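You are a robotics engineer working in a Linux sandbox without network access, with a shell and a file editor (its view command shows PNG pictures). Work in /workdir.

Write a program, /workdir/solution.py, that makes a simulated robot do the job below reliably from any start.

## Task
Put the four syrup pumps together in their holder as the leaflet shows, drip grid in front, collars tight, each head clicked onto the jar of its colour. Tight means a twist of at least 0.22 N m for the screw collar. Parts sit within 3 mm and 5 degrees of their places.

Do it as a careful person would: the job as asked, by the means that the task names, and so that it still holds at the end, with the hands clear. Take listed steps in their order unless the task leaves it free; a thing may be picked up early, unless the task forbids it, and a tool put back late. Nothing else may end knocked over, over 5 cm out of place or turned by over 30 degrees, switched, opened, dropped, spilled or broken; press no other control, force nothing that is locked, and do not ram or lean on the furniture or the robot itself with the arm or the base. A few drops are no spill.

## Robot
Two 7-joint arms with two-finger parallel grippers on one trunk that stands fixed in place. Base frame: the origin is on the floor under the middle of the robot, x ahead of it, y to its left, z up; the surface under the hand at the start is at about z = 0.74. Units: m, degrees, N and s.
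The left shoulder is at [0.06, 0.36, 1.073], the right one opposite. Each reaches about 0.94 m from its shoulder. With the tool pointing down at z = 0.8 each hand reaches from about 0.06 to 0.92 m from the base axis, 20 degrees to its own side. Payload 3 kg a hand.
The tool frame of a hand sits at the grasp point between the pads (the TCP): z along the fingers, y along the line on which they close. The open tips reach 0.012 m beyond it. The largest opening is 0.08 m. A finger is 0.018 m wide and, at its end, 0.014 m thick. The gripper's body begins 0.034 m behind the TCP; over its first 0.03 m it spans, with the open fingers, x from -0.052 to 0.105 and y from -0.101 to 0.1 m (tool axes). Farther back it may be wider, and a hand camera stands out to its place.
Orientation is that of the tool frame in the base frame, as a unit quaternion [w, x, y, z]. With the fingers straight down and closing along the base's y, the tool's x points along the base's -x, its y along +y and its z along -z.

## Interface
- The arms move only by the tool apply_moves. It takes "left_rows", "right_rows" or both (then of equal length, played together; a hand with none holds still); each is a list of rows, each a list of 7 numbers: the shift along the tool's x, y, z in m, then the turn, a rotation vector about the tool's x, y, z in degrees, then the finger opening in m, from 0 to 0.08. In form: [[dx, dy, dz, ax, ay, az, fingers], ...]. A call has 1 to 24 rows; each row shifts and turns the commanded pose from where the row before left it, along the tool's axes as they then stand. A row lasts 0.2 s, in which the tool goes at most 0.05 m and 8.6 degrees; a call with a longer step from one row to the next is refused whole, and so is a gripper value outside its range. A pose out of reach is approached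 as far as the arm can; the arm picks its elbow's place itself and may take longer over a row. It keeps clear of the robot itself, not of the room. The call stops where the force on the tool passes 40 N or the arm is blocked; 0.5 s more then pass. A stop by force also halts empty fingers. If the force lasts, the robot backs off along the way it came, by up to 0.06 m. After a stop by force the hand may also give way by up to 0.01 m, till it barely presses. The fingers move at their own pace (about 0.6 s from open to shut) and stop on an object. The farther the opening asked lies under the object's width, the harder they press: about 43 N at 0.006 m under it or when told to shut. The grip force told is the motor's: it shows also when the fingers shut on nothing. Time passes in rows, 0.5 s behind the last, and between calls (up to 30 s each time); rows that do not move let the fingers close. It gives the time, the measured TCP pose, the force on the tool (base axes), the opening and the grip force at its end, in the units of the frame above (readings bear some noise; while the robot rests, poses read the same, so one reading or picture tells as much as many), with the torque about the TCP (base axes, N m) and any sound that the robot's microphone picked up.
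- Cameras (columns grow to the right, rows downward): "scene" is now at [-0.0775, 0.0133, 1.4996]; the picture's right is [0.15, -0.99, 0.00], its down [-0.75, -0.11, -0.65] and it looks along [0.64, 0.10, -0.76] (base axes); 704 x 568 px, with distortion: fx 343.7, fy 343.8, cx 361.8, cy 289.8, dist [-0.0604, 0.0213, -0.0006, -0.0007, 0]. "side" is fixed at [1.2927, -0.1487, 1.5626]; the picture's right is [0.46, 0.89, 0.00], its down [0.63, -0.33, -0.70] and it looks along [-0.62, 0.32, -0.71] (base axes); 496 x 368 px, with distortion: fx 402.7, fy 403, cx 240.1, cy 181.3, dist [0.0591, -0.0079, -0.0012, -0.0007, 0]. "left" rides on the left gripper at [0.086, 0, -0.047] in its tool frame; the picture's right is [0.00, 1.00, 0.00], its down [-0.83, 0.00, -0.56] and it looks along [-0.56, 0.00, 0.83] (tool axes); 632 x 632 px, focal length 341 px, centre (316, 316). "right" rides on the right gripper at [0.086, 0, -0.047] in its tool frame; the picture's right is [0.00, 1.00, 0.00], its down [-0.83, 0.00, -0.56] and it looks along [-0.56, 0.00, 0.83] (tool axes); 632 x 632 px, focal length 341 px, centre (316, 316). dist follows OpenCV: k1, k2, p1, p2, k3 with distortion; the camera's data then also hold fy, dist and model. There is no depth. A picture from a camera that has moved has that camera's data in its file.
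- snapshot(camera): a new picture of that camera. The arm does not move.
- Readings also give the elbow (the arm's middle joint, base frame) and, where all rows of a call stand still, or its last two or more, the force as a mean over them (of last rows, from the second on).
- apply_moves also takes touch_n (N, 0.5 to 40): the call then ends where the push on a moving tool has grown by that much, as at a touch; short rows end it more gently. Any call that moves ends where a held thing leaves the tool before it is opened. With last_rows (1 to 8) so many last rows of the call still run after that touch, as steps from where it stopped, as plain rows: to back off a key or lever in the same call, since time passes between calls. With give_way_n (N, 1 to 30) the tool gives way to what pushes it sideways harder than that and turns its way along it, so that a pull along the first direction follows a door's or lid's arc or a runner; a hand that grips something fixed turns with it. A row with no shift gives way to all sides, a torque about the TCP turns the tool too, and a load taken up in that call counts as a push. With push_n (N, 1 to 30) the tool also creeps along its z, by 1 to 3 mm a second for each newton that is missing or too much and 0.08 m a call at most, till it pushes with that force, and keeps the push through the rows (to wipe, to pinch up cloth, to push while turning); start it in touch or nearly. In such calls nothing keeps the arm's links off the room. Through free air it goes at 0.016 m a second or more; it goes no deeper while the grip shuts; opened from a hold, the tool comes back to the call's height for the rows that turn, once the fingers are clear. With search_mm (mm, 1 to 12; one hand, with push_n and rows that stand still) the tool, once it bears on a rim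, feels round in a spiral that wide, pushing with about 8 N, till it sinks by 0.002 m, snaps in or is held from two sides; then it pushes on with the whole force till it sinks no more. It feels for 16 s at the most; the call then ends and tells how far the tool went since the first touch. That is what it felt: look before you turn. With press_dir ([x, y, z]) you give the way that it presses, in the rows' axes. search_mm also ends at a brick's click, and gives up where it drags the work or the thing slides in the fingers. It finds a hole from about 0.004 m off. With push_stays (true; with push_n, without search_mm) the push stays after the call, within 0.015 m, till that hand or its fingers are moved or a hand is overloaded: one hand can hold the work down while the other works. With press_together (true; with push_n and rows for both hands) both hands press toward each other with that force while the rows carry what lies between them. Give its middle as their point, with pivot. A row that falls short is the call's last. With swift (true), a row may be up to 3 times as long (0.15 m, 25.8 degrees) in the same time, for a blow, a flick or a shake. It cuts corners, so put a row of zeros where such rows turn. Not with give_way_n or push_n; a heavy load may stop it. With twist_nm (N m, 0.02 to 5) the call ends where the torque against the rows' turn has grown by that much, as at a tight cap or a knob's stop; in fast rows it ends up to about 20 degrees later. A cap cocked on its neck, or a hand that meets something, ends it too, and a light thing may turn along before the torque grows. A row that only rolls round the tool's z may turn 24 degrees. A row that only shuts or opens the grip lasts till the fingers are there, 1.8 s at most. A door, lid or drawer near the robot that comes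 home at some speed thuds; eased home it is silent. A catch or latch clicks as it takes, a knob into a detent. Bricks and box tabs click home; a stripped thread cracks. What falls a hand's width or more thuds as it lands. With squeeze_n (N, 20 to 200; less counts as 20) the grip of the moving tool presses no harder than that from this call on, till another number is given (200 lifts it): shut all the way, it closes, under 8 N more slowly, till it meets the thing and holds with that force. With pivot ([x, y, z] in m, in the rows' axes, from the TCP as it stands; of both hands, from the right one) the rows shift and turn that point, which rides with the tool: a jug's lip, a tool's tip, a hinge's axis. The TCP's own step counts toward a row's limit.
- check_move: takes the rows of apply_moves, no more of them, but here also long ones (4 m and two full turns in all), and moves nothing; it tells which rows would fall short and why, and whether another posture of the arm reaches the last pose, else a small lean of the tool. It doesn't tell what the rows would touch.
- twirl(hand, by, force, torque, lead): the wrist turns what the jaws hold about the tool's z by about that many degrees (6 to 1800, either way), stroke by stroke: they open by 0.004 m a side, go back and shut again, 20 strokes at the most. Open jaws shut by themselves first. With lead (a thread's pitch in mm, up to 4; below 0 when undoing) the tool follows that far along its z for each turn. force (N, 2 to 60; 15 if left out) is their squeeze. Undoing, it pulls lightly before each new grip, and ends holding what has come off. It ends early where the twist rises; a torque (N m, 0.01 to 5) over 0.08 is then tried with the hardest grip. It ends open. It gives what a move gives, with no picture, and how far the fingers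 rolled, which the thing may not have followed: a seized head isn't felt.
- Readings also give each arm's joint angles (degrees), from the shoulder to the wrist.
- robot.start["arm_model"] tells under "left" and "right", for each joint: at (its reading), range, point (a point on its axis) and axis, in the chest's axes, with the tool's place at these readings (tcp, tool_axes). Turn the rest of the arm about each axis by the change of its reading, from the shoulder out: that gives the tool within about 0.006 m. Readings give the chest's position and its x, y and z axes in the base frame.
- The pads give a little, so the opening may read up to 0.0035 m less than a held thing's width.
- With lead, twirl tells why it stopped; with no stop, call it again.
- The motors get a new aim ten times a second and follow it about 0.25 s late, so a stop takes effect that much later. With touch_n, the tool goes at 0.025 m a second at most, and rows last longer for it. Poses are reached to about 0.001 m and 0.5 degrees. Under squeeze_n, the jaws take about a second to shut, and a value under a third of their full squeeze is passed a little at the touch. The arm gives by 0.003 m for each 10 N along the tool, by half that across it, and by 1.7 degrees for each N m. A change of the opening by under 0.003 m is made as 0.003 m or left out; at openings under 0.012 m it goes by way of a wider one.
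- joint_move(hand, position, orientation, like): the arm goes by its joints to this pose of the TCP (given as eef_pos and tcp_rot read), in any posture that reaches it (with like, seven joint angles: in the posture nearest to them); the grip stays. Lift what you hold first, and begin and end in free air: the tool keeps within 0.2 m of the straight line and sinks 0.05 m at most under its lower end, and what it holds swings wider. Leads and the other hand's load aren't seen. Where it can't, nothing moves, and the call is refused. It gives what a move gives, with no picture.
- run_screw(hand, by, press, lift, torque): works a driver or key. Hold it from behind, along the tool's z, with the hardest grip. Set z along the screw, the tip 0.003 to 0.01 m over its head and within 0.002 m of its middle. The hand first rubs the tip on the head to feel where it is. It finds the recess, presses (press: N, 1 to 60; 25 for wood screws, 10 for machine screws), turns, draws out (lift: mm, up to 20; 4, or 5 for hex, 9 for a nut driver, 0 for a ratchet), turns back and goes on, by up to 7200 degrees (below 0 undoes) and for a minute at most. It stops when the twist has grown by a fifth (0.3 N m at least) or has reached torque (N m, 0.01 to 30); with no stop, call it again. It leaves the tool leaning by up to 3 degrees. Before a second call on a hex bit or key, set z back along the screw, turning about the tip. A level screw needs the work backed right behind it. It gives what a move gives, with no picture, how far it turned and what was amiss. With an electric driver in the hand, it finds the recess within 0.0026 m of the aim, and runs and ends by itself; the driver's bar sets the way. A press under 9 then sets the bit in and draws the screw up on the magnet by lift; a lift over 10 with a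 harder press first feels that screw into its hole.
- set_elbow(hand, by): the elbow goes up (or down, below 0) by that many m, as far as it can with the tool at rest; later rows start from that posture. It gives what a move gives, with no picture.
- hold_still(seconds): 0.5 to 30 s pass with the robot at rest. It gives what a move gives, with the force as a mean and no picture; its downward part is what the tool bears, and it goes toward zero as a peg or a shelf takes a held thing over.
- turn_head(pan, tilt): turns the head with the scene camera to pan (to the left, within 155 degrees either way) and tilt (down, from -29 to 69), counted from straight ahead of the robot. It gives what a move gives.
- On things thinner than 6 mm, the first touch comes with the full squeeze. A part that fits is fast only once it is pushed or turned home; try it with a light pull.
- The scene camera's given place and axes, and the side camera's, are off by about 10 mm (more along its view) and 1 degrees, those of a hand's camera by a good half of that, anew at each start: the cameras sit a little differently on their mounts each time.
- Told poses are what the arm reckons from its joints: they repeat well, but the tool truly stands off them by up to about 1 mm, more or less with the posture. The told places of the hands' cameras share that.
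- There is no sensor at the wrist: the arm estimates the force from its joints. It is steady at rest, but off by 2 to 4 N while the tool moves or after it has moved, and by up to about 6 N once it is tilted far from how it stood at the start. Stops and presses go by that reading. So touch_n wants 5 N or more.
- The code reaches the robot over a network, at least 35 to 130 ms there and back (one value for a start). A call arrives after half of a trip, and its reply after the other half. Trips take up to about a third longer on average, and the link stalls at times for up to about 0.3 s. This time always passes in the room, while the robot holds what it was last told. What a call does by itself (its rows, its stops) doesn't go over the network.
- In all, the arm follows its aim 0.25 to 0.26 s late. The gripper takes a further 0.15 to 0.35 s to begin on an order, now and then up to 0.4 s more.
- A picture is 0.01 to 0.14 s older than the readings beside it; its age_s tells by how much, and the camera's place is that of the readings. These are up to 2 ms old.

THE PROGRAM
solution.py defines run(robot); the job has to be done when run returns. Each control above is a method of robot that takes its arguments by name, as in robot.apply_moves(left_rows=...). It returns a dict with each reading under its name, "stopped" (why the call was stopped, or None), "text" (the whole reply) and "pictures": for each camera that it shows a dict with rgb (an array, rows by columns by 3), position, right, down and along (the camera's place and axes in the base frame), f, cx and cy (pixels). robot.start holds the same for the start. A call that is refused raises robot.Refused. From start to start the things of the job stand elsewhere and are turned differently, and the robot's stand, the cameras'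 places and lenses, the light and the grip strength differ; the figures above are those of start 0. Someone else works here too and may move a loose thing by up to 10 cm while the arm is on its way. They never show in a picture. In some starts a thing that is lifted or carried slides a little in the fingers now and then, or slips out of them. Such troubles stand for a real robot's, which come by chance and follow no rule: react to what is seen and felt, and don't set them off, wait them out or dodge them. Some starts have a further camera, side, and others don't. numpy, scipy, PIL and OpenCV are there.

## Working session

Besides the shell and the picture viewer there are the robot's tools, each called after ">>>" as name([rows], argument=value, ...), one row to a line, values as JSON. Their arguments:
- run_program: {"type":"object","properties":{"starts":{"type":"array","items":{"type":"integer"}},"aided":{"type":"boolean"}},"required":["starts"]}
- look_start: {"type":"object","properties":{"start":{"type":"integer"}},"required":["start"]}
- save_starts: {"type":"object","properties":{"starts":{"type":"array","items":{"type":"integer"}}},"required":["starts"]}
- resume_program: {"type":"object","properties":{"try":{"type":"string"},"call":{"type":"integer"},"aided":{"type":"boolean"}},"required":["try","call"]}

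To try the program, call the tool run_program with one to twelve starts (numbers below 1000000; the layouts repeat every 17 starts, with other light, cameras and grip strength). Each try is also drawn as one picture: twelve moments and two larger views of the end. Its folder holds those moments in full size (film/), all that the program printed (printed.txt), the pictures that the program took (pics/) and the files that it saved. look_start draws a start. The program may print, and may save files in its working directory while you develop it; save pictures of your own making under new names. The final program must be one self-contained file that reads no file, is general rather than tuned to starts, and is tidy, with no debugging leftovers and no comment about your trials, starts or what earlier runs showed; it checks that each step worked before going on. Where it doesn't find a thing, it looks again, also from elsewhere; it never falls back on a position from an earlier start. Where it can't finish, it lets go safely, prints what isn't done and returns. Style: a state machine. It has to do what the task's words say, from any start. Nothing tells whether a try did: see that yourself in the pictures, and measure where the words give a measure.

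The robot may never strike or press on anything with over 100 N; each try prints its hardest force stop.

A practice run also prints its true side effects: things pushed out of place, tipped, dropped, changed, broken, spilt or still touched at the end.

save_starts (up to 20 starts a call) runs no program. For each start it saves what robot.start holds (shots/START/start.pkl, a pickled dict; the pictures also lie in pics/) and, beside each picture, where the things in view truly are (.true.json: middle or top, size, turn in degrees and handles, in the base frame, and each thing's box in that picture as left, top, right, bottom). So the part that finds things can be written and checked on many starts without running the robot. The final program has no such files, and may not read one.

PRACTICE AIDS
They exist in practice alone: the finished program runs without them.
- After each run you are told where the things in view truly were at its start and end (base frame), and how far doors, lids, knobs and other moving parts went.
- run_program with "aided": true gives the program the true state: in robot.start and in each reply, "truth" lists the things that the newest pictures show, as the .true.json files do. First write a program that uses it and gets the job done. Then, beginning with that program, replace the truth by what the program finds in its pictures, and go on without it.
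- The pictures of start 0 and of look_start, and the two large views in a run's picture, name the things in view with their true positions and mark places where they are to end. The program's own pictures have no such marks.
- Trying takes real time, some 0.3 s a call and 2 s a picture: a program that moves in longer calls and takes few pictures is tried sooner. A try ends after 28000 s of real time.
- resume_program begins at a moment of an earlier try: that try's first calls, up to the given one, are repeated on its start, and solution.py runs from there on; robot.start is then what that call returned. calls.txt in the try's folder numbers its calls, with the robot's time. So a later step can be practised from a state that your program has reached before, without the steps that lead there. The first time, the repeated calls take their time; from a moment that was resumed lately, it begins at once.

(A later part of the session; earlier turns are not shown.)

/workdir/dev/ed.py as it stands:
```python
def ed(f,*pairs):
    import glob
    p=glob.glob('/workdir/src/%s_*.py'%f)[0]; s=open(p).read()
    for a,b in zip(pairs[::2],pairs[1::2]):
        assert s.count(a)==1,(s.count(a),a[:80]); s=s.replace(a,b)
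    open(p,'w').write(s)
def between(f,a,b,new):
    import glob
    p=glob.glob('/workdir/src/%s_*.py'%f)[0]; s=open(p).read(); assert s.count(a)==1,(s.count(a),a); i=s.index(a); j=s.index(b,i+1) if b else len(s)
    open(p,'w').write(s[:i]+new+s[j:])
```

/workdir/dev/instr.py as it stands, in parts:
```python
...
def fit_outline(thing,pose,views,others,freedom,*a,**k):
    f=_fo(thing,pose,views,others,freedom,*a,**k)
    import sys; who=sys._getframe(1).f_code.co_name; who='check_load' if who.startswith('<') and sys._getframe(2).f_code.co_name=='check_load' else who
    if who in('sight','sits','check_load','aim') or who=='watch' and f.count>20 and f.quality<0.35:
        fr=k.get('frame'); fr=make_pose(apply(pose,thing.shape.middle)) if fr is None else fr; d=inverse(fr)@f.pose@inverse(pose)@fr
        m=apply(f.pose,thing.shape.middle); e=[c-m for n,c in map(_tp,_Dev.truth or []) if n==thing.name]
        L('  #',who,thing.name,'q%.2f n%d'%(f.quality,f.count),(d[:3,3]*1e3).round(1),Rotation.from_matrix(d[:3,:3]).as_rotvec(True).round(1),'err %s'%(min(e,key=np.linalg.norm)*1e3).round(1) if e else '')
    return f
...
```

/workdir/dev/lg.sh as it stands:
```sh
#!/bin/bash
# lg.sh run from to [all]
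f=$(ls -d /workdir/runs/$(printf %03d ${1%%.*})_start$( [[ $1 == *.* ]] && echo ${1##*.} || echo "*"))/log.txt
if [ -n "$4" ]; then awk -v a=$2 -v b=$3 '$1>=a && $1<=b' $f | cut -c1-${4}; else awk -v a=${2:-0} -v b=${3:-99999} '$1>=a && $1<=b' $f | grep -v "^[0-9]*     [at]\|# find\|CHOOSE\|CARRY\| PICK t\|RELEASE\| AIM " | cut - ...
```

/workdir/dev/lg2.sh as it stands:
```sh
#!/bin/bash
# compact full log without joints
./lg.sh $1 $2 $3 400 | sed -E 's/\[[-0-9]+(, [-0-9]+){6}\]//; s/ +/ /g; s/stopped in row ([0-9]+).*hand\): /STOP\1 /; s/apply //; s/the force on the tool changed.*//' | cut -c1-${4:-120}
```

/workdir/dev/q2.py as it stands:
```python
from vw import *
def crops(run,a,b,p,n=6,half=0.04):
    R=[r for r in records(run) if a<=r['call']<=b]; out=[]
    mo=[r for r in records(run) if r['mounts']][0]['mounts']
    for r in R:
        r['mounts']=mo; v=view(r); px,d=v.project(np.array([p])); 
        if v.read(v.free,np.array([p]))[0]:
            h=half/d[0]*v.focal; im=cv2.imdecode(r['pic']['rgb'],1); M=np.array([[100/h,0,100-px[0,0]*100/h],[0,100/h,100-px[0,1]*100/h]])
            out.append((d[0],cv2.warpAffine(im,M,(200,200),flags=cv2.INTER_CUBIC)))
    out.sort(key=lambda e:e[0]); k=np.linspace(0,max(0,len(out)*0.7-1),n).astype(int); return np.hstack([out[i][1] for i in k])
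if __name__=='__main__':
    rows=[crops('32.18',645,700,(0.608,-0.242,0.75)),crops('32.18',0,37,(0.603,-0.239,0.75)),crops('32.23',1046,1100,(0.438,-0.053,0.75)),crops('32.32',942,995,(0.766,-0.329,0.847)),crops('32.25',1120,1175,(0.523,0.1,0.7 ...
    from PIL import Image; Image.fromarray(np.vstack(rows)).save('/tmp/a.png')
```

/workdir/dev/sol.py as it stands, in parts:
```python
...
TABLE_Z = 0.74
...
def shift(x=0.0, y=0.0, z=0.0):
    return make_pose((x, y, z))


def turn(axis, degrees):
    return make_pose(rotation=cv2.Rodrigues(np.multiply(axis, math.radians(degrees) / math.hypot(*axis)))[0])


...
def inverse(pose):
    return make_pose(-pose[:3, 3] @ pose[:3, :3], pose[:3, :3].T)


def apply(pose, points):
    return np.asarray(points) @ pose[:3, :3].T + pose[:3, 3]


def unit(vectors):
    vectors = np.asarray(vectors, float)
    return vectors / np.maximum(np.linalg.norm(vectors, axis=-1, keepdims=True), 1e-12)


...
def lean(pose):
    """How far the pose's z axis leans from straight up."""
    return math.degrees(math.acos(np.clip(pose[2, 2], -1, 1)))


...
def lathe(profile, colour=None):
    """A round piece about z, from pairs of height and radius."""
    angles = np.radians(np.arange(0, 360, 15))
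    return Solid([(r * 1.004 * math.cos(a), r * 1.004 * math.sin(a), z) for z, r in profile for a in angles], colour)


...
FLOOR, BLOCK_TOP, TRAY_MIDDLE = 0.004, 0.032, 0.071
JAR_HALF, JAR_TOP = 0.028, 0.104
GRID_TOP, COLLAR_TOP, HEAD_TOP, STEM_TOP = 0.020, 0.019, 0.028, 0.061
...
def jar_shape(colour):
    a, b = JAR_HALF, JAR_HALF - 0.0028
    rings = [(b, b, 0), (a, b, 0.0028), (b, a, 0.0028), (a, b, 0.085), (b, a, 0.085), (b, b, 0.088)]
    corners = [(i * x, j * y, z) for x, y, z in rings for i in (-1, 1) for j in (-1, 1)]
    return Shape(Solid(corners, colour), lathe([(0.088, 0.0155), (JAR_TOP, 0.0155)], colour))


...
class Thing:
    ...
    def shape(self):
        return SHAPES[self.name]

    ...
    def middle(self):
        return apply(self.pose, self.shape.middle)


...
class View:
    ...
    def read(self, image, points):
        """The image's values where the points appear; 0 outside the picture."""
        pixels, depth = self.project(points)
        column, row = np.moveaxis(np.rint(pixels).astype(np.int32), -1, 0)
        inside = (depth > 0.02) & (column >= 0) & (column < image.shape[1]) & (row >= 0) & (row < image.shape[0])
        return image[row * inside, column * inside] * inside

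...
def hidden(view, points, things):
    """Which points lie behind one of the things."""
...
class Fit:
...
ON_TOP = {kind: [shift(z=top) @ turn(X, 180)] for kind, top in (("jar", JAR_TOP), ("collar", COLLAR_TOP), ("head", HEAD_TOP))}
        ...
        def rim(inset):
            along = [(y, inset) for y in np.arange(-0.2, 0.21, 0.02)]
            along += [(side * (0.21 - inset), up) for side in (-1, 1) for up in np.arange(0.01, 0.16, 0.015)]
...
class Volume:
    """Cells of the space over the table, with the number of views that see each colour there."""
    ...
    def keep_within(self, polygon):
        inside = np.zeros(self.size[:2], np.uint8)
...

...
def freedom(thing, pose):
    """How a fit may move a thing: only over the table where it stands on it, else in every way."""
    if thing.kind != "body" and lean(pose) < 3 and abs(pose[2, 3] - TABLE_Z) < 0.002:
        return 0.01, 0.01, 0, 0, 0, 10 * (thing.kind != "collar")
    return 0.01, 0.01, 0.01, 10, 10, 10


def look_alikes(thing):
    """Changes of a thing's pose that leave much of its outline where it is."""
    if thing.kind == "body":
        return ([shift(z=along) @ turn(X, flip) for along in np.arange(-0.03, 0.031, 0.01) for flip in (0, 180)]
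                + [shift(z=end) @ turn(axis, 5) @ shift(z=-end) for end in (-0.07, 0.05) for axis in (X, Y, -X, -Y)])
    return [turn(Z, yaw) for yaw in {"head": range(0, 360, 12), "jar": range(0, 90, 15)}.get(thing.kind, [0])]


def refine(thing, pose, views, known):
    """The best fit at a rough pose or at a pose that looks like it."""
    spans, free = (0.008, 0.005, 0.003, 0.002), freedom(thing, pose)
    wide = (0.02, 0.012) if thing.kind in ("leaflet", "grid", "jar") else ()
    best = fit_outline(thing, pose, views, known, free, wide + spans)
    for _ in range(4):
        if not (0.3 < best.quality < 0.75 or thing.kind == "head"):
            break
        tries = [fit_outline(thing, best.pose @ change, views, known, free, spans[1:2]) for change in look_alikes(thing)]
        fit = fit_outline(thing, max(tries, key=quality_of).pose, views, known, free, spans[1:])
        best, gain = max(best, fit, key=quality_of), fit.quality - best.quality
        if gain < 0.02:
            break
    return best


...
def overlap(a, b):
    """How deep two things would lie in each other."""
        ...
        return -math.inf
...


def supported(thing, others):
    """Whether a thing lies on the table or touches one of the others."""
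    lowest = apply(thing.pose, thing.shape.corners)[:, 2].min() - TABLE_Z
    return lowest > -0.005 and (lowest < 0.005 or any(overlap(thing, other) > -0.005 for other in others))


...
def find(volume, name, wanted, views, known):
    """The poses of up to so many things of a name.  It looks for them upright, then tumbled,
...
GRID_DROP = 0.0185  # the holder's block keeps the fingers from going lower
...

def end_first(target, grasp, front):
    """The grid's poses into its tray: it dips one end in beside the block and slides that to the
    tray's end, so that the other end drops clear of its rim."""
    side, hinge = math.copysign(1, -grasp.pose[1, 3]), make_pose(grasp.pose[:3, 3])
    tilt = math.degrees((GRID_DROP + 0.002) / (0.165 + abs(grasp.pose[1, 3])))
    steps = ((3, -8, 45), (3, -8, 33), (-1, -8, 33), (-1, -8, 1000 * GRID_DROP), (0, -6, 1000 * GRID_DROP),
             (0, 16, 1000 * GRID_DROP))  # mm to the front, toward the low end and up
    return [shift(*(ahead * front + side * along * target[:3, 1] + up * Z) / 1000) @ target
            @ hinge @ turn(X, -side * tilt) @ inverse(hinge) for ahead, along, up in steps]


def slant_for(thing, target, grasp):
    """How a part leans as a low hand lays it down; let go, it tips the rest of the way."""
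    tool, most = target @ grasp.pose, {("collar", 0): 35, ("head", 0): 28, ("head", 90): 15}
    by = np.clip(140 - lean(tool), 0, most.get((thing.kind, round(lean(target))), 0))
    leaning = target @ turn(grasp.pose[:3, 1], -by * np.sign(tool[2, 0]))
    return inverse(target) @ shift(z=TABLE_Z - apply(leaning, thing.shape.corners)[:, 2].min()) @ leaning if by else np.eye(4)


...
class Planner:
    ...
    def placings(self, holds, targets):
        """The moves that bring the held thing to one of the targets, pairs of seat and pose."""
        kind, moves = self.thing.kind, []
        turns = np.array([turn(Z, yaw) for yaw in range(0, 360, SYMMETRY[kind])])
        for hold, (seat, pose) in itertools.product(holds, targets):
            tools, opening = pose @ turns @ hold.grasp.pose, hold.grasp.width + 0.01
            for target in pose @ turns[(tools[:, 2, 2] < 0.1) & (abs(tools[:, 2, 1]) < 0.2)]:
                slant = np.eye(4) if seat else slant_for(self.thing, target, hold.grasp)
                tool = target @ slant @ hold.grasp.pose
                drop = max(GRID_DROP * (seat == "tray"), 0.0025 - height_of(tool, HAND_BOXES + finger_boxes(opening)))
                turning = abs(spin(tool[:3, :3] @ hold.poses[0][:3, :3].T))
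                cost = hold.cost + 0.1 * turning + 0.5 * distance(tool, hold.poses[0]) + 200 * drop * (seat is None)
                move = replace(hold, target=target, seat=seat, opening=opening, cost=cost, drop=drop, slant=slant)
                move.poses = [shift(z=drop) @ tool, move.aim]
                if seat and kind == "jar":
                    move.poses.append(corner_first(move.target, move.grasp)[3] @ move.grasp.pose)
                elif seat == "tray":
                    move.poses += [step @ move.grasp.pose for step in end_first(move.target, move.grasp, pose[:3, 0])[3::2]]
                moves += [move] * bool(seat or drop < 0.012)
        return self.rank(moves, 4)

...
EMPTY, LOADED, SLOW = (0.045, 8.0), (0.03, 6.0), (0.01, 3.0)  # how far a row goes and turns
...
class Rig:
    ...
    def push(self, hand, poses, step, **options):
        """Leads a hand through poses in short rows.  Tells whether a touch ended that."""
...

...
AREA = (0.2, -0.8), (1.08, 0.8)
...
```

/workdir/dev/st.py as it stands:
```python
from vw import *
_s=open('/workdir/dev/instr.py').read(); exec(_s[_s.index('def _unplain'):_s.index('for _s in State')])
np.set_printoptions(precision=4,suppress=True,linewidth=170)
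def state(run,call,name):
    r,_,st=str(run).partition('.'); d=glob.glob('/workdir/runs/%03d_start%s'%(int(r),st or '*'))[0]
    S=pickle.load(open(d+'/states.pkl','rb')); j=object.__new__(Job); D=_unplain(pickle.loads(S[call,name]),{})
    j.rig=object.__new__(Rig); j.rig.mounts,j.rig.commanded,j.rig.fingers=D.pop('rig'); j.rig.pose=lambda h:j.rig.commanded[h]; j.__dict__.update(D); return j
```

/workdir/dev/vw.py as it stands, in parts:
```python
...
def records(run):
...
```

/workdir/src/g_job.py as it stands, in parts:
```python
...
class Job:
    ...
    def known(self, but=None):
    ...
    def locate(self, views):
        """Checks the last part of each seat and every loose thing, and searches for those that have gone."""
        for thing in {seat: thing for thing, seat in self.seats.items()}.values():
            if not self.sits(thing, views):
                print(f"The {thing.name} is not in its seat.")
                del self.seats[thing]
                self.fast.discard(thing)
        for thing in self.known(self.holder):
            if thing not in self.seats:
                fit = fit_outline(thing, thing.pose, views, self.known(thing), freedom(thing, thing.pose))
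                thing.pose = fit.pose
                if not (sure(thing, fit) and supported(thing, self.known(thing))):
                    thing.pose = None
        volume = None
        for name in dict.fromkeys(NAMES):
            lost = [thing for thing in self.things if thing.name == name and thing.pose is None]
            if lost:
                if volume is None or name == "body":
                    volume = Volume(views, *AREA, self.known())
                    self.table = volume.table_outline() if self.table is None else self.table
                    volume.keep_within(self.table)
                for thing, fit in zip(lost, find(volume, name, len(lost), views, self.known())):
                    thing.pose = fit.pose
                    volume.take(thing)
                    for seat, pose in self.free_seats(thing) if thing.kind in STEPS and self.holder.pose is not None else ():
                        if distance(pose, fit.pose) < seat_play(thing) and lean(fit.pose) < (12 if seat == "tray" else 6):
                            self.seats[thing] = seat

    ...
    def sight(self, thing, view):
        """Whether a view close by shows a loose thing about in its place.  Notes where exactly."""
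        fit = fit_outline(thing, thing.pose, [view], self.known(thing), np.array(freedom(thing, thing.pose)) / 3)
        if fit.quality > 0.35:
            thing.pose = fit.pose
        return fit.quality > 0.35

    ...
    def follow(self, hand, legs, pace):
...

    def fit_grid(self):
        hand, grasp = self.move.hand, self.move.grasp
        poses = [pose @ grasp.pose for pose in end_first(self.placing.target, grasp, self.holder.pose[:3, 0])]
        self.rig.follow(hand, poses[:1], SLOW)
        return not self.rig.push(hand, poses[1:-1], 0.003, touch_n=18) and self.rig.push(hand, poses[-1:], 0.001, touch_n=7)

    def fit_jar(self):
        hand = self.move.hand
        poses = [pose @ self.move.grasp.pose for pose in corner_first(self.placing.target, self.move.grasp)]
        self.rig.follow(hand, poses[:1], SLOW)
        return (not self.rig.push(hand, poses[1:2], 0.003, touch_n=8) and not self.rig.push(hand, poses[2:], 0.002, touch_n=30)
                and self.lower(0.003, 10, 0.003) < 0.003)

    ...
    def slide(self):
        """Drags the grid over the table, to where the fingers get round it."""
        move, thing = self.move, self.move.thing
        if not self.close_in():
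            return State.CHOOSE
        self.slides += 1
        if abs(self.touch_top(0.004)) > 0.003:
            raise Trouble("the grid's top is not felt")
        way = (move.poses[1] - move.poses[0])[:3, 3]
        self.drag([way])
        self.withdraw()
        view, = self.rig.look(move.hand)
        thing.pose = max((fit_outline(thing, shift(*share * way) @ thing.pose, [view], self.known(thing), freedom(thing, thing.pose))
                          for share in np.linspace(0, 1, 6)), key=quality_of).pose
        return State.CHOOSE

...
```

```bash
cd /workdir/dev; cat > e10.py <<'E'
from ed import *
ed('d','''def look_alikes(thing):''','''def upended(pose, views, known):
    """Whether a collar lies the other way round.  Its top is evenly grey, its open end dark within a thin rim."""
    ring, votes = np.array([turn(Z, yaw)[:3, 0] for yaw in range(0, 360, 15)]), 0
    for view in views:
        eye = apply(inverse(pose), view.pose[:3, 3])
        rings = [apply(pose, radius * ring + (eye[2] > 0) * COLLAR_TOP * Z) for radius in (0.0135, 0.0195)]
        shown = np.all([(view.read(view.free, points) > 0) & ~hidden(view, points, known) for points in rings], axis=0)
        if shown.sum() > 8 and abs(unit(eye)[2]) > 0.4:
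            inner, outer = (view.read(view.rgb[..., 1], points[shown]) + 2.0 for points in rings)
            votes += eye[2] / (eye @ eye) * (min(np.median(abs(np.log(inner / outer))), 1.1) - 0.55)
    return votes > 0


def fit_loose(thing, pose, views, known, spans=(0.008, 0.005, 0.003, 0.002), share=1):
    """The fit of a thing that lies about, with a share of its freedom."""
    fit = fit_outline(thing, pose, views, known, share * np.array(freedom(thing, pose)), spans)
    if thing.kind == "collar" and fit.quality > 0.3 and upended(fit.pose, views, known):
        pose = fit.pose @ ON_TOP["collar"][0]
        fit = fit_outline(thing, pose, views, known, share * np.array(freedom(thing, pose)), spans)
    return fit


def look_alikes(thing):''',
'''    best = fit_outline(thing, pose, views, known, free, wide + spans)''','''    best = fit_loose(thing, pose, views, known, wide + spans)''',
'''    if thing.kind != "body" and lean(pose) < 3 and abs(pose[2, 3] - TABLE_Z) < 0.002:''',
'''    if thing.kind != "body" and lean(pose) < 3 and abs(pose[2, 3] - TABLE_Z) < 0.002:''')
ed('g','''fit = fit_outline(thing, thing.pose, views, self.known(thing), freedom(thing, thing.pose))''','''fit = fit_loose(thing, thing.pose, views, self.known(thing))''',
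'''fit = fit_outline(thing, thing.pose, [view], self.known(thing), np.array(freedom(thing, thing.pose)) / 3)''','''fit = fit_loose(thing, thing.pose, [view], self.known(thing), share=1 / 3)''',
'''        thing.pose = max((fit_outline(thing, shift(*share * way) @ thing.pose, [view], self.known(thing), freedom(thing, thing.pose))
''','''        thing.pose = max((fit_loose(thing, shift(*share * way) @ thing.pose, [view], self.known(thing))
''')
between('g','    def fit_grid(self):','    def fit_jar(self):','''    def fit_grid(self):
        hand = self.move.hand
        poses = [pose @ self.move.grasp.pose for pose in past_block(self.placing.target, self.holder.pose[:3, 0])]
        self.rig.follow(hand, poses[:1], SLOW)
        if self.rig.push(hand, poses[1:2], 0.003, touch_n=8):
            return False
        self.rig.push(hand, poses[2:], 0.002, touch_n=8)
        return True

''')
between('e','def end_first(','def slant_for(','''def past_block(target, front):
    """The grid's poses over its tray: down past the edge of the holder's block, then up to it."""
    return [shift(*ahead * front + up * Z) @ target for ahead, up in ((0.003, 0.04), (0.003, GRID_DROP), (-0.0015, GRID_DROP))]


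''')
ed('e','''                elif seat == "tray":
                    move.poses += [step @ move.grasp.pose for step in end_first(move.target, move.grasp, pose[:3, 0])[3::2]]
''','')
E
cat ed.py; python e10.py; sed -i 's/who=sys._getframe(1).f_code.co_name; /who=sys._getframe(1).f_code.co_name; who=sys._getframe(2).f_code.co_name if who=="fit_loose" else who; /' instr.py; grep -n "def fit_grid" -A12 ../src/g_job.py; for s in 32 20 23 25; do echo == $s; grep "TROUBLE" ../runs/032_start$s/log.txt | cut -c1-90 | head -20; done
```

```text
def ed(f,*pairs):
    import glob
    p=glob.glob('/workdir/src/%s_*.py'%f)[0]; s=open(p).read()
    for a,b in zip(pairs[::2],pairs[1::2]):
        assert s.count(a)==1,(s.count(a),a[:80]); s=s.replace(a,b)
    open(p,'w').write(s)
def between(f,a,b,new):
    import glob
    p=glob.glob('/workdir/src/%s_*.py'%f)[0]; s=open(p).read(); assert s.count(a)==1,(s.count(a),a); i=s.index(a); j=s.index(b,i+1) if b else len(s)
    open(p,'w').write(s[:i]+new+s[j:])
423:    def fit_grid(self):
424-        hand = self.move.hand
425-        poses = [pose @ self.move.grasp.pose for pose in past_block(self.placing.target, self.holder.pose[:3, 0])]
426-        self.rig.follow(hand, poses[:1], SLOW)
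427-        if self.rig.push(hand, poses[1:2], 0.003, touch_n=8):
428-            return False
429-        self.rig.push(hand, poses[2:], 0.002, touch_n=8)
430-        return True
431-
432-    def fit_jar(self):
433-        hand = self.move.hand
434-        poses = [pose @ self.move.grasp.pose for pose in corner_first(self.placing.target, self.move.grasp)]
435-        self.rig.follow(hand, poses[:1], SLOW)
== 32
63 !!! TROUBLE the body is not where it was put
188 !!! TROUBLE dropped on purpose
295 !!! TROUBLE the hand was stopped: stopped in row 5 (left hand): the held thing left th
448 !!! TROUBLE the green jar does not go home
519 !!! TROUBLE the left hand has no free way
686 !!! TROUBLE dropped on purpose
849 !!! TROUBLE dropped on purpose
939 !!! TROUBLE dropped on purpose
1043 !!! TROUBLE the collar does not go home
1151 !!! TROUBLE the collar does not go home
1257 !!! TROUBLE the collar does not go home
1369 !!! TROUBLE the collar does not go home
1371 !!! TROUBLE the hand was stopped: stopped in row 11 (left hand): the held thing left 
1473 !!! TROUBLE the collar does not go home
1581 !!! TROUBLE the collar does not go home
1689 !!! TROUBLE the collar does not go home
== 20
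49 !!! TROUBLE the body is not seen between the fingers
182 !!! TROUBLE dropped on purpose
233 !!! TROUBLE the fingers met something
306 !!! TROUBLE the red jar is no longer where it was
475 !!! TROUBLE the yellow jar does not go home
617 !!! TROUBLE dropped on purpose
== 23
211 !!! TROUBLE the grid does not go home
213 !!! TROUBLE the hand was stopped: stopped in row 8 (left hand): the held thing left th
324 !!! TROUBLE the grid does not go home
387 !!! TROUBLE the grid is not seen between the fingers
484 !!! TROUBLE dropped on purpose
648 !!! TROUBLE the yellow jar does not go home
760 !!! TROUBLE dropped on purpose
949 !!! TROUBLE dropped on purpose
1043 !!! TROUBLE dropped on purpose
1146 !!! TROUBLE the collar does not go home
1255 !!! TROUBLE the collar does not go home
1365 !!! TROUBLE the collar does not go home
1474 !!! TROUBLE the collar does not go home
1581 !!! TROUBLE the collar does not go home
1689 !!! TROUBLE the collar does not go home
1794 !!! TROUBLE the collar does not go home
== 25
184 !!! TROUBLE the grid does not go home
285 !!! TROUBLE the hand was stopped: stopped in row 4 (left hand): the held thing left th
339 !!! TROUBLE the hand was stopped: stopped in row 19 (left hand): the force on the tool
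403 !!! TROUBLE dropped on purpose
564 !!! TROUBLE dropped on purpose
638 !!! TROUBLE the left hand has no free way
757 !!! TROUBLE the hand was stopped: stopped in row 13 (left hand): the arm was blocked; 
901 !!! TROUBLE dropped on purpose
961 !!! TROUBLE dropped on purpose
1116 !!! TROUBLE the collar does not go home
1120 !!! TROUBLE the hand was stopped: stopped in row 11 (left hand): the held thing left 
1226 !!! TROUBLE the collar does not go home
1335 !!! TROUBLE the collar does not go home
1445 !!! TROUBLE the collar does not go home
1556 !!! TROUBLE the collar does not go home
1667 !!! TROUBLE the collar does not go home
```

```bash
cd /workdir/dev; ./lg2.sh 32.32 275 300 140 | grep -v "watch" | head -40; ./lg2.sh 32.32 338 375 170 | grep -v "watch\|^[0-9]* [lr] [0-9]* \[" | head -30
```

```text
275 l 22 T30 [0.7046, -0.1361, 0.8427] [-3.9, -1.1, 0.3] 0.0561 
276 l 8 T10 [0.7057, -0.1341, 0.8256] [-2.2, -0.3, 5.4] 0.0561 
276 RELEASE t473 left purple jar
277 l 1 [0.7057, -0.1341, 0.8256] [-1.1, -1.5, 0.7] 0.0801 
278 l 9 [0.7049, -0.1343, 0.8921] [-0.6, -0.5, -1.6] 0.0801 
280 # sits purple jar q0.96 n133 [ 0.2 1.2 -0.8] [ 0.1 0.2 -0. ] err [ 0.5 -0.2 0.8]
280 CHOOSE t478
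280 plan PICK left green jar [0.892 0.373 0.821] lean10 c0.7 [ 0. 0. 81.] skew0 green c1.2 cpu1
280 PICK t478 left green jar
281 l 15 [0.7979, 0.1197, 0.8922] [-2.4, -0.1, -0.9] 0.0699 
282 l 15 [0.8908, 0.3736, 0.8925] [-2.7, -2.0, -1.3] 0.0699 
284 # sight green jar q0.91 n169 [ 1.1 -0.3 0. ] [0. 0. 0.] err [-0.6 -0.5 0. ]
285 l 11 T8 [0.8934, 0.3731, 0.8514] [0.3, -1.6, 0.1] 0.0699 
287 # sight green jar q0.93 n176 [0.2 0. 0. ] [ 0. 0. -0.2] err [-0.7 -0.5 0. ]
288 l 8 T8 [0.8945, 0.3721, 0.8214] [-2.3, -2.1, -0.4] 0.0699 
289 l 1 [0.8944, 0.3721, 0.8211] [-2.1, -2.0, -0.2] 0.0561 
290 l 5 [0.8944, 0.3727, 0.8512] [-0.4, -1.9, -1.8] 0.0561 
292 # check_load green jar q0.90 n115 [-0.3 -0.2 0.1] [-0.2 0.3 -0. ] err [-0.4 -0.7 0.1]
292 # check_load green jar q0.90 n115 [-0.3 -0.2 0.2] [-0.2 0.4 -0. ] err [-0.3 -0.7 0.1]
292 CARRY t498 left green jar
293 l 5 [0.8883, 0.3725, 0.9511] [-1.2, 0.2, -1.8] 0.0561 
294 l 17 [0.7055, -0.0452, 0.9492] [-2.1, -1.5, -2.7] 0.0561 
295 l 5 [0.7059, -0.0452, 0.8703] [-2.9, -1.6, 0.0] 0.045 STOP5 the held thing left the tool; the comman
295 !!! TROUBLE the hand was stopped: STOP5 the held thing left the tool; the commanded pose is now the measured one
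295 RECOVER t505 left green jar
296 l 5 [0.7059, -0.045, 0.9003] [-2.5, -1.1, -1.4] 0.0 
297 l 4 [0.7054, -0.0448, 0.9712] [-1.5, -0.8, -0.9] 0.0 
298 l 17 [0.8537, 0.3798, 0.9712] [-1.9, -3.6, -0.1] 0.0 
299 l 5 [0.8612, 0.3799, 0.8714] [-2.9, -1.1, 1.0] 0.0 
300 l 24 T6 [0.8603, 0.3803, 0.8261] [-0.7, -1.9, 1.6] 0.0 
341 # sits grid q0.67 n925 [-0.1 0.3 0. ] [0. 0. 0.1] err [-0.1 -0.2 0. ]
341 # sits yellow jar q0.56 n1226 [-0.8 -0. -0.2] [-0.3 0.8 -0. ] err [1.2 0. 0.2]
341 # sits purple jar q0.68 n1374 [ 0.1 -0.7 -0.6] [-0.2 0.5 -0. ] err [0.6 0.4 0.6]
341 # find green jar [(0.62, 0.706, -0.004, 0.826, 136)]
341 @ [('red jar', [0.833, 0.183, 0.768], 90), ('green jar', [0.706, -0.029, 0.801], 44)]
341 CHOOSE t564
341 plan PICK right green jar [ 0.706 -0.016 0.817] lean1 c0.4 [-3. 0. 15.] skew0 None c1.2 cpu4
341 PICK t564 right green jar
344 set_e r 0 [0.7052, -0.0151, 0.8903] [-0.1, 0.8, -0.3] 0.0699 
346 # sight green jar q0.86 n153 [ 0.6 0.1 -0.7] [-0.5 -0.6 -0.2] err [-0. 11.3 13.2]
347 r 11 T8 [0.7062, -0.0152, 0.8472] [-1.5, 1.6, -0.4] 0.0699 
349 # sight green jar q0.97 n113 [-0.3 0.4 -0.3] [ 0.3 -0.1 -0.1] err [ 0.3 10.9 13.5]
350 r 8 T8 [0.7055, -0.0165, 0.8158] [0.0, 0.8, 2.2] 0.0699 
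354 # check_load green jar q0.72 n80 [0.1 0.5 0.7] [-0.2 -0. 0.1] err [-0.3 10.9 12.7]
354 # check_load green jar q0.71 n80 [0.1 0.6 1.4] [ 0.1 -0.1 0.1] err [-0.4 10.7 12. ]
354 CARRY t597 right green jar
357 AIM t603 right green jar
360 # check_load green jar q0.71 n80 [-0.1 -0.1 -0. ] [ 0.1 0. -0.1] err [-8. 15. 1.7]
360 # check_load green jar q0.71 n80 [-0.1 -0. 0. ] [ 0.3 0.1 -0.1] err [-7.9 15. 1.6]
360 FIT t605 right green jar
361 r 14 T6 [0.5022, 0.072, 0.7699] [-2.6, -0.3, -0.1] 0.0561 
361 RELEASE t609 right green jar
365 # sight green jar q0.76 n143 [-0.2 0.4 -1.2] [-0.3 -0.2 -0.1] err [-7.8 14.6 1.2]
365 CHOOSE t614
365 plan PICK left green jar [0.535 0.014 0.767] lean50 c2.3 [ 0. 0. 83.] skew0 green c3.9 cpu1
365 PICK t614 left green jar
369 # sight green jar q0.75 n144 [0. 1.7 0.8] [ 0.1 -0.2 -0. ] err [-7.8 12.8 0.3]
370 l 24 T8 [0.5357, 0.0156, 0.7972] [-2.1, 0.3, -0.2] 0.0699 
372 # sight green jar q0.78 n140 [ 0.1 -0.1 -0.2] [0.5 0.2 0.1] err [-7.9 12.9 0.5]
373 l 8 T8 [0.5349, 0.0152, 0.7668] [0.6, 0.0, -1.0] 0.0699 
```

```bash
cd /workdir/dev; cat > e10.py <<'E'
from ed import *
ed('d','''    return [turn(Z, yaw) for yaw in {"head": range(0, 360, 12), "jar": range(0, 90, 15)}.get(thing.kind, [0])]''',
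'''    step, length = {"head": (12, HEAD_TOP), "jar": (15, JAR_SHOULDER)}.get(thing.kind, (360, 0))
    return ([turn(Z, yaw) for yaw in range(0, 90 if thing.kind == "jar" else 360, step)]
            + [shift(z=length) @ turn(X, 180)] * bool(length))''',
'''        if not (0.3 < best.quality < 0.75 or thing.kind == "head"):''','''        if not (0.3 < best.quality < 0.75 or thing.kind == "head" or thing.kind == "jar" and lean(best.pose) > 10):''',
'''        tries = [fit_outline(thing, best.pose @ change, views, known, free, spans[1:2]) for change in look_alikes(thing)]
        fit = fit_outline(thing, max(tries, key=quality_of).pose, views, known, free, spans[1:])
''','''        tries = [fit_loose(thing, best.pose @ change, views, known, spans[1:2]) for change in look_alikes(thing)]
        fit = fit_loose(thing, max(tries, key=quality_of).pose, views, known, spans[1:])
''','''    spans, free = (0.008, 0.005, 0.003, 0.002), freedom(thing, pose)
''','''    spans = (0.008, 0.005, 0.003, 0.002)
''')
ed('a','JAR_HALF, JAR_TOP = 0.028, 0.104','JAR_HALF, JAR_SHOULDER, JAR_TOP = 0.028, 0.088, 0.104',
'(a, b, 0.085), (b, a, 0.085), (b, b, 0.088)]','(a, b, 0.085), (b, a, 0.085), (b, b, JAR_SHOULDER)]','lathe([(0.088, 0.0155), (JAR_TOP','lathe([(JAR_SHOULDER, 0.0155), (JAR_TOP')
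E
python e10.py; cat > t13.py <<'E'
# t13.py run call names... : redo the search for these names in the survey that ends at call (others known)
from st import *
def go(run,call,names):
    R=records(run); S=[r for r in R if call-37<=r['call']<=call]; mo=[r for r in R if r['mounts']][0]['mounts']
    for r in S: r['mounts']=mo
    V=[view(r) for r in S]; j=state(run,call,'choose'); truth=S[-1]['truth']
    for r in S: truth=truth+[t for t in r['truth'] if not any(t['name']==u['name'] and np.linalg.norm(np.subtract(t['centre'],u['centre']))<0.01 for u in truth)]
    for name in names:
        lost=[t for t in j.things if t.name==name and t not in j.seats]
        for t in lost: t.pose=None
        vol=Volume(V,*AREA,j.known()); vol.keep_within(j.table); t0=time.time()
        for t,f in zip(lost,find(vol,name,len(lost),V,j.known())):
            t.pose=f.pose; u=min(truth,key=lambda u:np.linalg.norm(u['centre']-t.middle))
            print(run,call,name,'q%.2f lean %d'%(f.quality,lean(f.pose)),t.middle.round(3),'| true',u['name'][:14],u['tilt'],((u['centre']-t.middle)*1e3).round(),'%.0fs'%(time.time()-t0),flush=True)
if __name__=='__main__':
    for a in sys.argv[1:]:
        run,call,*names=a.split(','); go(run,int(call),[n.replace('_',' ') for n in names])
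E
(python t13.py 32.32,341,green_jar,red_jar 32.32,495,green_jar 32.20,222,yellow_jar 32.20,346,yellow_jar 32.20,518,yellow_jar 32.22,268,red_jar 32.18,214,red_jar > /tmp/o1 2>&1 &  python t13.py 32.18,681,collar 32.32,979,collar 32.23,1083,collar 32.25,1001,collar 32.25,941,collar > /tmp/o2 2>&1; wait); cat /tmp/o1 /tmp/o2
```

```text
32.32 341 green jar q0.66 lean 44 [ 0.705 -0.029  0.8  ] | true mint syrup jar 44 [1. 0. 1.] 14s
32.32 341 red jar q0.79 lean 89 [0.833 0.184 0.767] | true strawberry syr 90 [ 0. -1.  1.] 3s
32.32 495 green jar q0.60 lean 179 [0.519 0.059 0.791] | true mint syrup jar 180 [ 0. -0.  1.] 5s
32.20 346 yellow jar q0.70 lean 52 [0.655 0.078 0.798] | true pineapple syru 53 [-0.  0.  0.] 6s
32.20 518 yellow jar q0.65 lean 179 [0.665 0.347 0.791] | true pineapple syru 180 [-0.  1.  1.] 2s
32.22 268 red jar q0.75 lean 90 [0.754 0.451 0.767] | true strawberry syr 90 [ 0. -0.  1.] 3s
32.18 214 red jar q0.83 lean 89 [0.819 0.204 0.768] | true strawberry syr 90 [-1. -1.  0.] 4s
32.18 681 collar q0.98 lean 177 [ 0.609 -0.242  0.748] | true screw collar 180 [-1. -0.  1.] 1s
32.18 681 collar q0.89 lean 0 [ 0.681 -0.436  0.75 ] | true screw collar 0 [-0. -0. -1.] 1s
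32.18 681 collar q0.89 lean 0 [ 0.604 -0.369  0.75 ] | true screw collar 0 [-1. -1. -1.] 1s
32.18 681 collar q0.83 lean 0 [ 0.64  -0.456  0.75 ] | true screw collar 0 [ 0. -0. -1.] 1s
32.32 979 collar q0.93 lean 0 [ 0.537 -0.316  0.75 ] | true screw collar 0 [ 0. -0. -1.] 7s
32.32 979 collar q0.88 lean 0 [ 0.614 -0.477  0.75 ] | true screw collar 0 [ 0.  0. -1.] 7s
32.32 979 collar q0.69 lean 178 [ 0.766 -0.329  0.846] | true screw collar 180 [ 0. -0.  1.] 7s
32.23 1083 collar q0.98 lean 0 [ 0.655 -0.377  0.75 ] | true screw collar 0 [ 0.  1. -1.] 1s
32.23 1083 collar q0.97 lean 176 [ 0.437 -0.054  0.749] | true screw collar 180 [1. 1. 0.] 1s
32.23 1083 collar q0.93 lean 0 [ 0.543 -0.346  0.75 ] | true screw collar 0 [-0.  1. -1.] 1s
Traceback (most recent call last):
  File "/workdir/dev/t13.py", line 17, in <module>
    run,call,*names=a.split(','); go(run,int(call),[n.replace('_',' ') for n in names])
                                  ~~^^^^^^^^^^^^^^^^^^^^^^^^^^^^^^^^^^^^^^^^^^^^^^^^^^^
  File "/workdir/dev/t13.py", line 13, in go
    t.pose=f.pose; u=min(truth,key=lambda u:np.linalg.norm(u['centre']-t.middle))
                     ~~~^^^^^^^^^^^^^^^^^^^^^^^^^^^^^^^^^^^^^^^^^^^^^^^^^^^^^^^^^
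ValueError: min() iterable argument is empty
```

```bash
cd /workdir/dev; cat > e10.py <<'E'
from ed import *
ed('d','''    if thing.kind != "body" and lean(pose) < 3 and abs(pose[2, 3] - TABLE_Z) < 0.002:''',
'''    if thing.kind != "body" and not 3 < lean(pose) < 177 and abs(apply(pose, thing.shape.corners)[:, 2].min() - TABLE_Z) < 0.002:''')
E
python e10.py; ./lg2.sh 32.20 220 350 170 | grep -v "watch\|^[0-9]* [lr] [0-9]* \[" | head -42; ./lg2.sh 32.20 228 234 170
```

```text
222 # sits grid q0.78 n887 [-0.9 0. 0. ] [ 0. 0. -0.1] err [0.3 0.6 0. ]
222 # find yellow jar [(0.45, 0.65, 0.082, 0.74, 0)]
222 @ [('yellow jar', [0.646, 0.059, 0.8], 90)]
222 CHOOSE t361
222 plan PICK right yellow jar [0.65 0.082 0.82 ] lean0 c0.0 [ 0. 0. 80.] skew0 yellow c0.0 cpu1
222 PICK t361 right yellow jar
224 joint l 0 [0.5804, 0.5604, 1.1304] [-1.5, -1.1, -1.5] 0.08 
227 set_e r 0 [0.6495, 0.0824, 0.8902] [1.1, 0.1, -0.2] 0.0698 
229 # sight yellow jar q0.45 n123 [0.6 0.1 0. ] [0. 0. 0.1] err [ -5. -23. 8.]
230 r 11 T8 [0.6509, 0.0819, 0.8495] [1.0, -0.2, 0.7] 0.0698 
232 # sight yellow jar q0.39 n128 [ 0.1 -0. 0. ] [ 0. 0. -0.1] err [ -5.1 -22.9 8. ]
233 r 8 T8 [0.6512, 0.082, 0.8404] [0.4, -0.2, 1.2] 0.0698 STOP5 
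233 !!! TROUBLE the fingers met something
233 RECOVER t394 right yellow jar
235 SURVEY t397
274 # sits grid q0.79 n889 [0. 0. 0.] [ 0. 0. -0.1] err [0.3 0.5 0. ]
274 # find yellow jar [(0.47, 0.651, 0.082, 0.74, 0)]
274 @ [('yellow jar', [0.646, 0.059, 0.8], 90)]
274 CHOOSE t441
274 plan PICK left yellow jar [0.651 0.082 0.82 ] lean0 c0.0 [ 0. 0. 80.] skew0 yellow c0.0 cpu1
274 PICK t441 left yellow jar
277 joint l 0 [0.5795, 0.559, 1.132] [-1.0, -0.6, -1.6] 0.08 
279 set_e l 0 [0.6504, 0.082, 0.8901] [-0.4, -0.9, -2.0] 0.0698 
281 # sight yellow jar q0.57 n167 [ 0.1 -0. 0. ] [ 0. 0. -0.1] err [ -4.8 -22.7 8. ]
282 l 11 T8 [0.6511, 0.0808, 0.8499] [-0.2, -0.2, 0.3] 0.0698 
284 # sight yellow jar q0.52 n167 [-0. -0. 0.] [ 0. 0. -0.1] err [ -4.8 -22.7 8. ]
285 l 8 T8 [0.6498, 0.0819, 0.8199] [-0.3, -1.7, -0.5] 0.0698 
289 # check_load yellow jar q0.39 n111 [-0.1 -0.2 0. ] [-0.2 0.1 0. ] err [ -4.8 -23.2 8.4]
289 # check_load yellow jar q0.39 n111 [-0.1 -0.3 0.5] [-0.3 0.1 0. ] err [ -4.8 -23.1 7.9]
289 CARRY t478 left yellow jar
292 AIM t482 left yellow jar
295 # check_load yellow jar q0.42 n112 [0.1 0.1 0. ] [ 0.1 -0. -0. ] err [ 0.1 -24.2 7.9]
295 # check_load yellow jar q0.42 n112 [0.1 0.1 0.1] [ 0.1 -0. -0. ] err [ 0.1 -24.2 7.9]
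295 FIT t484 left yellow jar
297 l 5 T8 [0.6625, 0.0885, 0.853] [-0.4, 0.1, -1.6] 0.0561 
298 l 22 T30 [0.6558, 0.094, 0.8401] [-0.5, -1.5, -0.8] 0.0561 
299 l 8 T10 [0.6555, 0.0949, 0.8216] [0.1, -2.8, -0.6] 0.0561 
299 RELEASE t495 left yellow jar
303 # sits yellow jar q0.33 n131 [ 0.2 -1.5 0.4] [ 0.7 -3.7 1.7] err [ -0.8 -14.9 1.6]
303 CHOOSE t500
303 plan PICK left red jar [0.823 0.339 0.82 ] lean0 c0.0 [ 0. 0. 80.] skew0 red c0.2 cpu3
303 PICK t500 left red jar
229 # sight yellow jar q0.45 n123 [0.6 0.1 0. ] [0. 0. 0.1] err [ -5. -23. 8.]
230 r 11 T8 [0.6509, 0.0819, 0.8495] [1.0, -0.2, 0.7] 0.0698 
232 # sight yellow jar q0.39 n128 [ 0.1 -0. 0. ] [ 0. 0. -0.1] err [ -5.1 -22.9 8. ]
233 r 8 T8 [0.6512, 0.082, 0.8404] [0.4, -0.2, 1.2] 0.0698 STOP5 
233 !!! TROUBLE the fingers met something
233 RECOVER t394 right yellow jar
234 r 1 [0.6511, 0.0821, 0.8405] [-0.2, 0.3, 0.2] 0.0778 
```

```bash
cd /workdir/dev; python vw.py 32.20 228 231 298 301 303 306 c 2>&1 | tail -3; python - <<'E'
from vw import *
print([(r['call'],r['state']) for r in records('32.20') if 222<r['call']<240 or 274<r['call']<310])
E
```

```text
    r=R[c]; v=view(r); K,t=things(r)
      ~^^^
KeyError: 228
[(229, 'pick'), (232, 'pick'), (281, 'pick'), (284, 'pick'), (289, 'pick'), (295, 'aim'), (303, 'release'), (306, 'pick')]
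```

```bash
cd /workdir/dev; cat > e10.py <<'E'
from ed import *
ed('d','''    """Whether a thing lies on the table or touches one of the others."""
    lowest = apply(thing.pose, thing.shape.corners)[:, 2].min() - TABLE_Z
    return lowest > -0.005 and (lowest < 0.005 or any(overlap(thing, other) > -0.005 for other in others))''',
'''    """Whether a thing lies on the table or touches one of the others, and is not sunk into table or holder."""
    lowest = apply(thing.pose, thing.shape.corners)[:, 2].min() - TABLE_Z
    return (lowest > -0.005 and all(overlap(thing, other) < 0.005 for other in others if other.kind == "holder")
            and (lowest < 0.005 or any(overlap(thing, other) > -0.005 for other in others)))''')
E
python e10.py; sed -i 's/^        lost=\[t for t in j.things if t.name==name and t not in j.seats\]/        lost=[t for t in j.things if t.name==name and (t not in j.seats or "jar" in name)]/' t13.py; python t13.py 32.20,222,yellow_jar 32.20,274,yellow_jar; ./lg2.sh 32.20 346 480 170 | grep -v "watch\|^[0-9]* [lr] [0-9]* \[" | head -30
```

```text
346 # sits grid q0.79 n878 [ 0.1 -0.1 0. ] [ 0. 0. -0.] err [0.2 0.7 0. ]
346 # sits yellow jar q0.24 n1445 [-1.8 -2.7 3.5] [ 1.7 -4.4 0.6] err [ -2.3 -12.9 -1.5]
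346 # find red jar [(0.79, 0.866, 0.412, 0.74, 0)]
346 # find yellow jar [(0.58, 0.655, 0.049, 0.82, 128)]
346 @ [('yellow jar', [0.655, 0.078, 0.798], 53)]
346 CHOOSE t550
346 plan PICK left yellow jar [0.655 0.063 0.813] lean2 c0.5 [ 0. 3. 15.] skew0 None c1.2 cpu4
346 PICK t550 left yellow jar
350 # sight yellow jar q0.99 n109 [-0.1 0.3 -0.9] [-0.1 0.6 -0.1] err [ -0.3 -12.5 11.2]
351 l 12 T8 [0.6555, 0.063, 0.8423] [-0.3, -1.1, -0.7] 0.0701 
353 # sight yellow jar q0.99 n110 [0.2 0.1 0.2] [ 0.4 -0.2 0.1] err [ -0.5 -12.6 11. ]
354 l 8 T8 [0.6553, 0.0635, 0.8123] [0.2, -0.4, -0.3] 0.0701 
358 # check_load yellow jar q0.68 n82 [-0.1 -0.1 0.7] [0.6 0. 0.1] err [ 0.4 -12.7 10. ]
358 # check_load yellow jar q0.68 n82 [-0.1 -0.2 0.8] [0.7 0. 0.1] err [ 0.4 -12.6 9.8]
358 CARRY t583 left yellow jar
361 AIM t589 left yellow jar
364 # check_load yellow jar q0.68 n82 [ 0.2 0.2 -0.2] [-0.1 -0.1 -0.2] err [14.2 -8. 0.2]
364 # check_load yellow jar q0.68 n82 [ 0.2 0.2 -0.2] [-0.1 0. -0.2] err [14.2 -8. 0.2]
364 FIT t592 left yellow jar
365 l 15 T6 [0.6924, 0.3012, 0.7709] [-1.3, -0.1, 0.6] 0.0561 
365 RELEASE t595 left yellow jar
369 # sight yellow jar q0.74 n145 [ 0.6 -0.5 -0.3] [0.1 0.2 0.3] err [14.4 -8.5 0.3]
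369 CHOOSE t601
369 plan PICK left purple jar [0.702 0.434 0.82 ] lean0 c0.0 [ 0. 0. 80.] skew0 purple c0.3 cpu3
369 PICK t601 left purple jar
372 # sight purple jar q0.92 n167 [-0.3 0.4 0. ] [ 0. 0. -0.4] err [ 0.2 -0.3 0. ]
373 l 11 T8 [0.7025, 0.4344, 0.8504] [-1.1, -1.3, -0.2] 0.0701 
375 # sight purple jar q0.95 n173 [ 0.2 -0.1 0. ] [ 0. 0. -0.1] err [ 0. -0.2 0. ]
376 l 8 T8 [0.7026, 0.4344, 0.8191] [-1.3, -0.9, -0.2] 0.0701 
380 # check_load purple jar q0.95 n111 [-0.3 -0.1 0.2] [-0.2 0.2 0.1] err [-0.4 -0.3 0.6]
```

```bash
cd /workdir/dev; cat > q4.py <<'E'
from t13 import *
_r=sol.refine
def refine(thing,pose,*a):
    f=_r(thing,pose,*a); print('  ',apply(pose,thing.shape.middle).round(3),round(lean(pose)),'->',apply(f.pose,thing.shape.middle).round(3),round(lean(f.pose)),round(f.quality,2)); return f
sol.refine=refine
go(sys.argv[1],int(sys.argv[2]),[sys.argv[3]])
E
python q4.py 32.20 222 "yellow jar"; python - <<'E'
from q2 import *
from PIL import Image; Image.fromarray(crops('32.20',186,235,(0.646,0.059,0.8),6,0.1)).save('/tmp/a.png')
E
```

```text
   [0.656 0.092 0.792] 0 -> [0.651 0.081 0.776] 178 0.52
   [0.656 0.08  0.792] 0 -> [0.651 0.081 0.776] 178 0.52
   [0.668 0.088 0.792] 0 -> [0.65  0.088 0.792] 0 0.2
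   [0.652 0.104 0.792] 0 -> [0.653 0.095 0.776] 178 0.43
   [0.644 0.092 0.792] 0 -> [0.651 0.081 0.776] 178 0.52
   [0.668 0.1   0.792] 0 -> [0.649 0.092 0.792] 0 0.25
   [0.648 0.088 0.792] 180 -> [0.651 0.081 0.776] 178 0.52
   [0.66  0.088 0.792] 180 -> [0.651 0.081 0.776] 178 0.52
   [0.648 0.076 0.792] 180 -> [0.651 0.081 0.799] 1 0.31
   [0.669 0.078 0.768] 90 -> [0.664 0.071 0.767] 77 0.16
   [0.652 0.1   0.792] 180 -> [0.653 0.095 0.776] 178 0.43
   [0.675 0.081 0.768] 90 -> [0.664 0.073 0.763] 70 0.16
   [0.651 0.096 0.79 ] 154 -> [0.652 0.079 0.773] 159 0.41
   [0.66  0.079 0.79 ] 154 -> [0.65  0.081 0.776] 178 0.52
   [0.667 0.095 0.781] 132 -> [0.657 0.093 0.793] 145 0.2
   [0.655 0.093 0.794] 154 -> [0.65  0.079 0.774] 158 0.41
   [0.67  0.075 0.785] 132 -> [0.666 0.077 0.802] 115 0.19
   [0.672 0.079 0.785] 132 -> [0.664 0.079 0.785] 121 0.19
```

View /tmp/a.png

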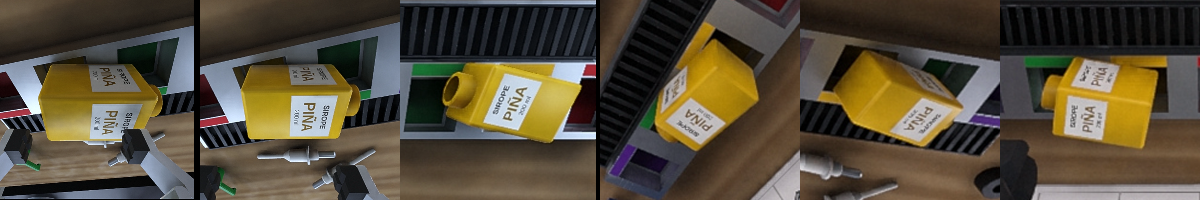

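```bash
cd /workdir/dev; cat > e10.py <<'E'
from ed import *
between('d','''    step, length = {"head"''','''def refine(''','''    if thing.kind == "jar":
        cubes = (JAR_HALF, JAR_SHOULDER - JAR_HALF)
        return ([turn(Z, yaw) for yaw in range(0, 90, 15)] + [shift(z=JAR_SHOULDER) @ turn(X, 180)]
                + [shift(z=a) @ turn(axis, 90) @ shift(z=-b) for a in cubes for b in cubes for axis in (X, Y, -X, -Y)])
    if thing.kind == "head":
        return [turn(Z, yaw) for yaw in range(0, 360, 12)] + ON_TOP["head"]
    return [np.eye(4)]


''')
E
python e10.py; python q4.py 32.20 222 "yellow jar" | tail -4;  python q4.py 32.20 274 "yellow jar" | tail -2; ./lg2.sh 32.23 480 700 170 | grep -v "watch\|^[0-9]* [lr] [0-9]* \[" | head -24
```

```text
   [0.652 0.104 0.792] 0 -> [0.653 0.095 0.776] 178 0.43
   [0.644 0.092 0.792] 0 -> [0.646 0.058 0.8  ] 90 0.74
   [0.668 0.1   0.792] 0 -> [0.649 0.092 0.792] 0 0.25
32.20 222 yellow jar q0.74 lean 90 [0.646 0.058 0.8  ] | true pineapple syru 90 [0. 1. 0.] 8s
   [0.668 0.1   0.792] 0 -> [0.654 0.095 0.776] 178 0.44
32.20 274 yellow jar q0.74 lean 90 [0.646 0.058 0.8  ] | true pineapple syru 90 [0. 1. 0.] 8s
484 DROPPED yellow jar [0.6665 0.2598 0.8942]
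484 !!! TROUBLE dropped on purpose
484 RECOVER t806 left yellow jar
486 SURVEY t809
524 # sits grid q0.68 n964 [-0.1 0.5 0. ] [ 0. 0. -0.2] 
524 # find yellow jar [(0.6, 0.833, 0.271, 0.768, 90)]
524 @ []
524 CHOOSE t846
524 plan PICK left red jar [0.765 0.402 0.82 ] lean0 c0.0 [ 0. 0. 80.] skew0 red c0.1 cpu2
524 PICK t846 left red jar
528 # sight red jar q0.78 n167 [ 0.3 -0.2 0. ] [ 0. 0. -0.1] 
529 l 11 T8 [0.7648, 0.4029, 0.85] [0.8, -1.6, 1.2] 0.07 
531 # sight red jar q0.74 n170 [-0.2 0.2 0. ] [ 0. 0. -0.5] 
532 l 8 T8 [0.7655, 0.4027, 0.8209] [-0.2, -1.3, 1.0] 0.07 
536 # check_load red jar q0.60 n140 [-0.4 -0.3 -1.1] [-0.2 0.3 0.1] 
536 # check_load red jar q0.71 n142 [-0.5 -0.4 -2.2] [-0.3 0.3 0.1] 
536 CARRY t875 left red jar
539 AIM t880 left red jar
542 # check_load red jar q0.84 n141 [0.2 0.4 0.2] [ 0.5 -0.2 -0. ] 
542 # check_load red jar q0.85 n141 [0.2 0.4 0.2] [ 0.4 -0.2 -0. ] 
542 FIT t882 left red jar
544 l 5 T8 [0.6626, 0.2281, 0.8568] [-1.1, 0.9, 0.8] 0.056 
545 l 22 T30 [0.6558, 0.2339, 0.8438] [-1.3, -2.2, 2.5] 0.056 
546 l 8 T10 [0.6556, 0.2348, 0.8252] [-0.9, -0.5, 8.0] 0.056 
```

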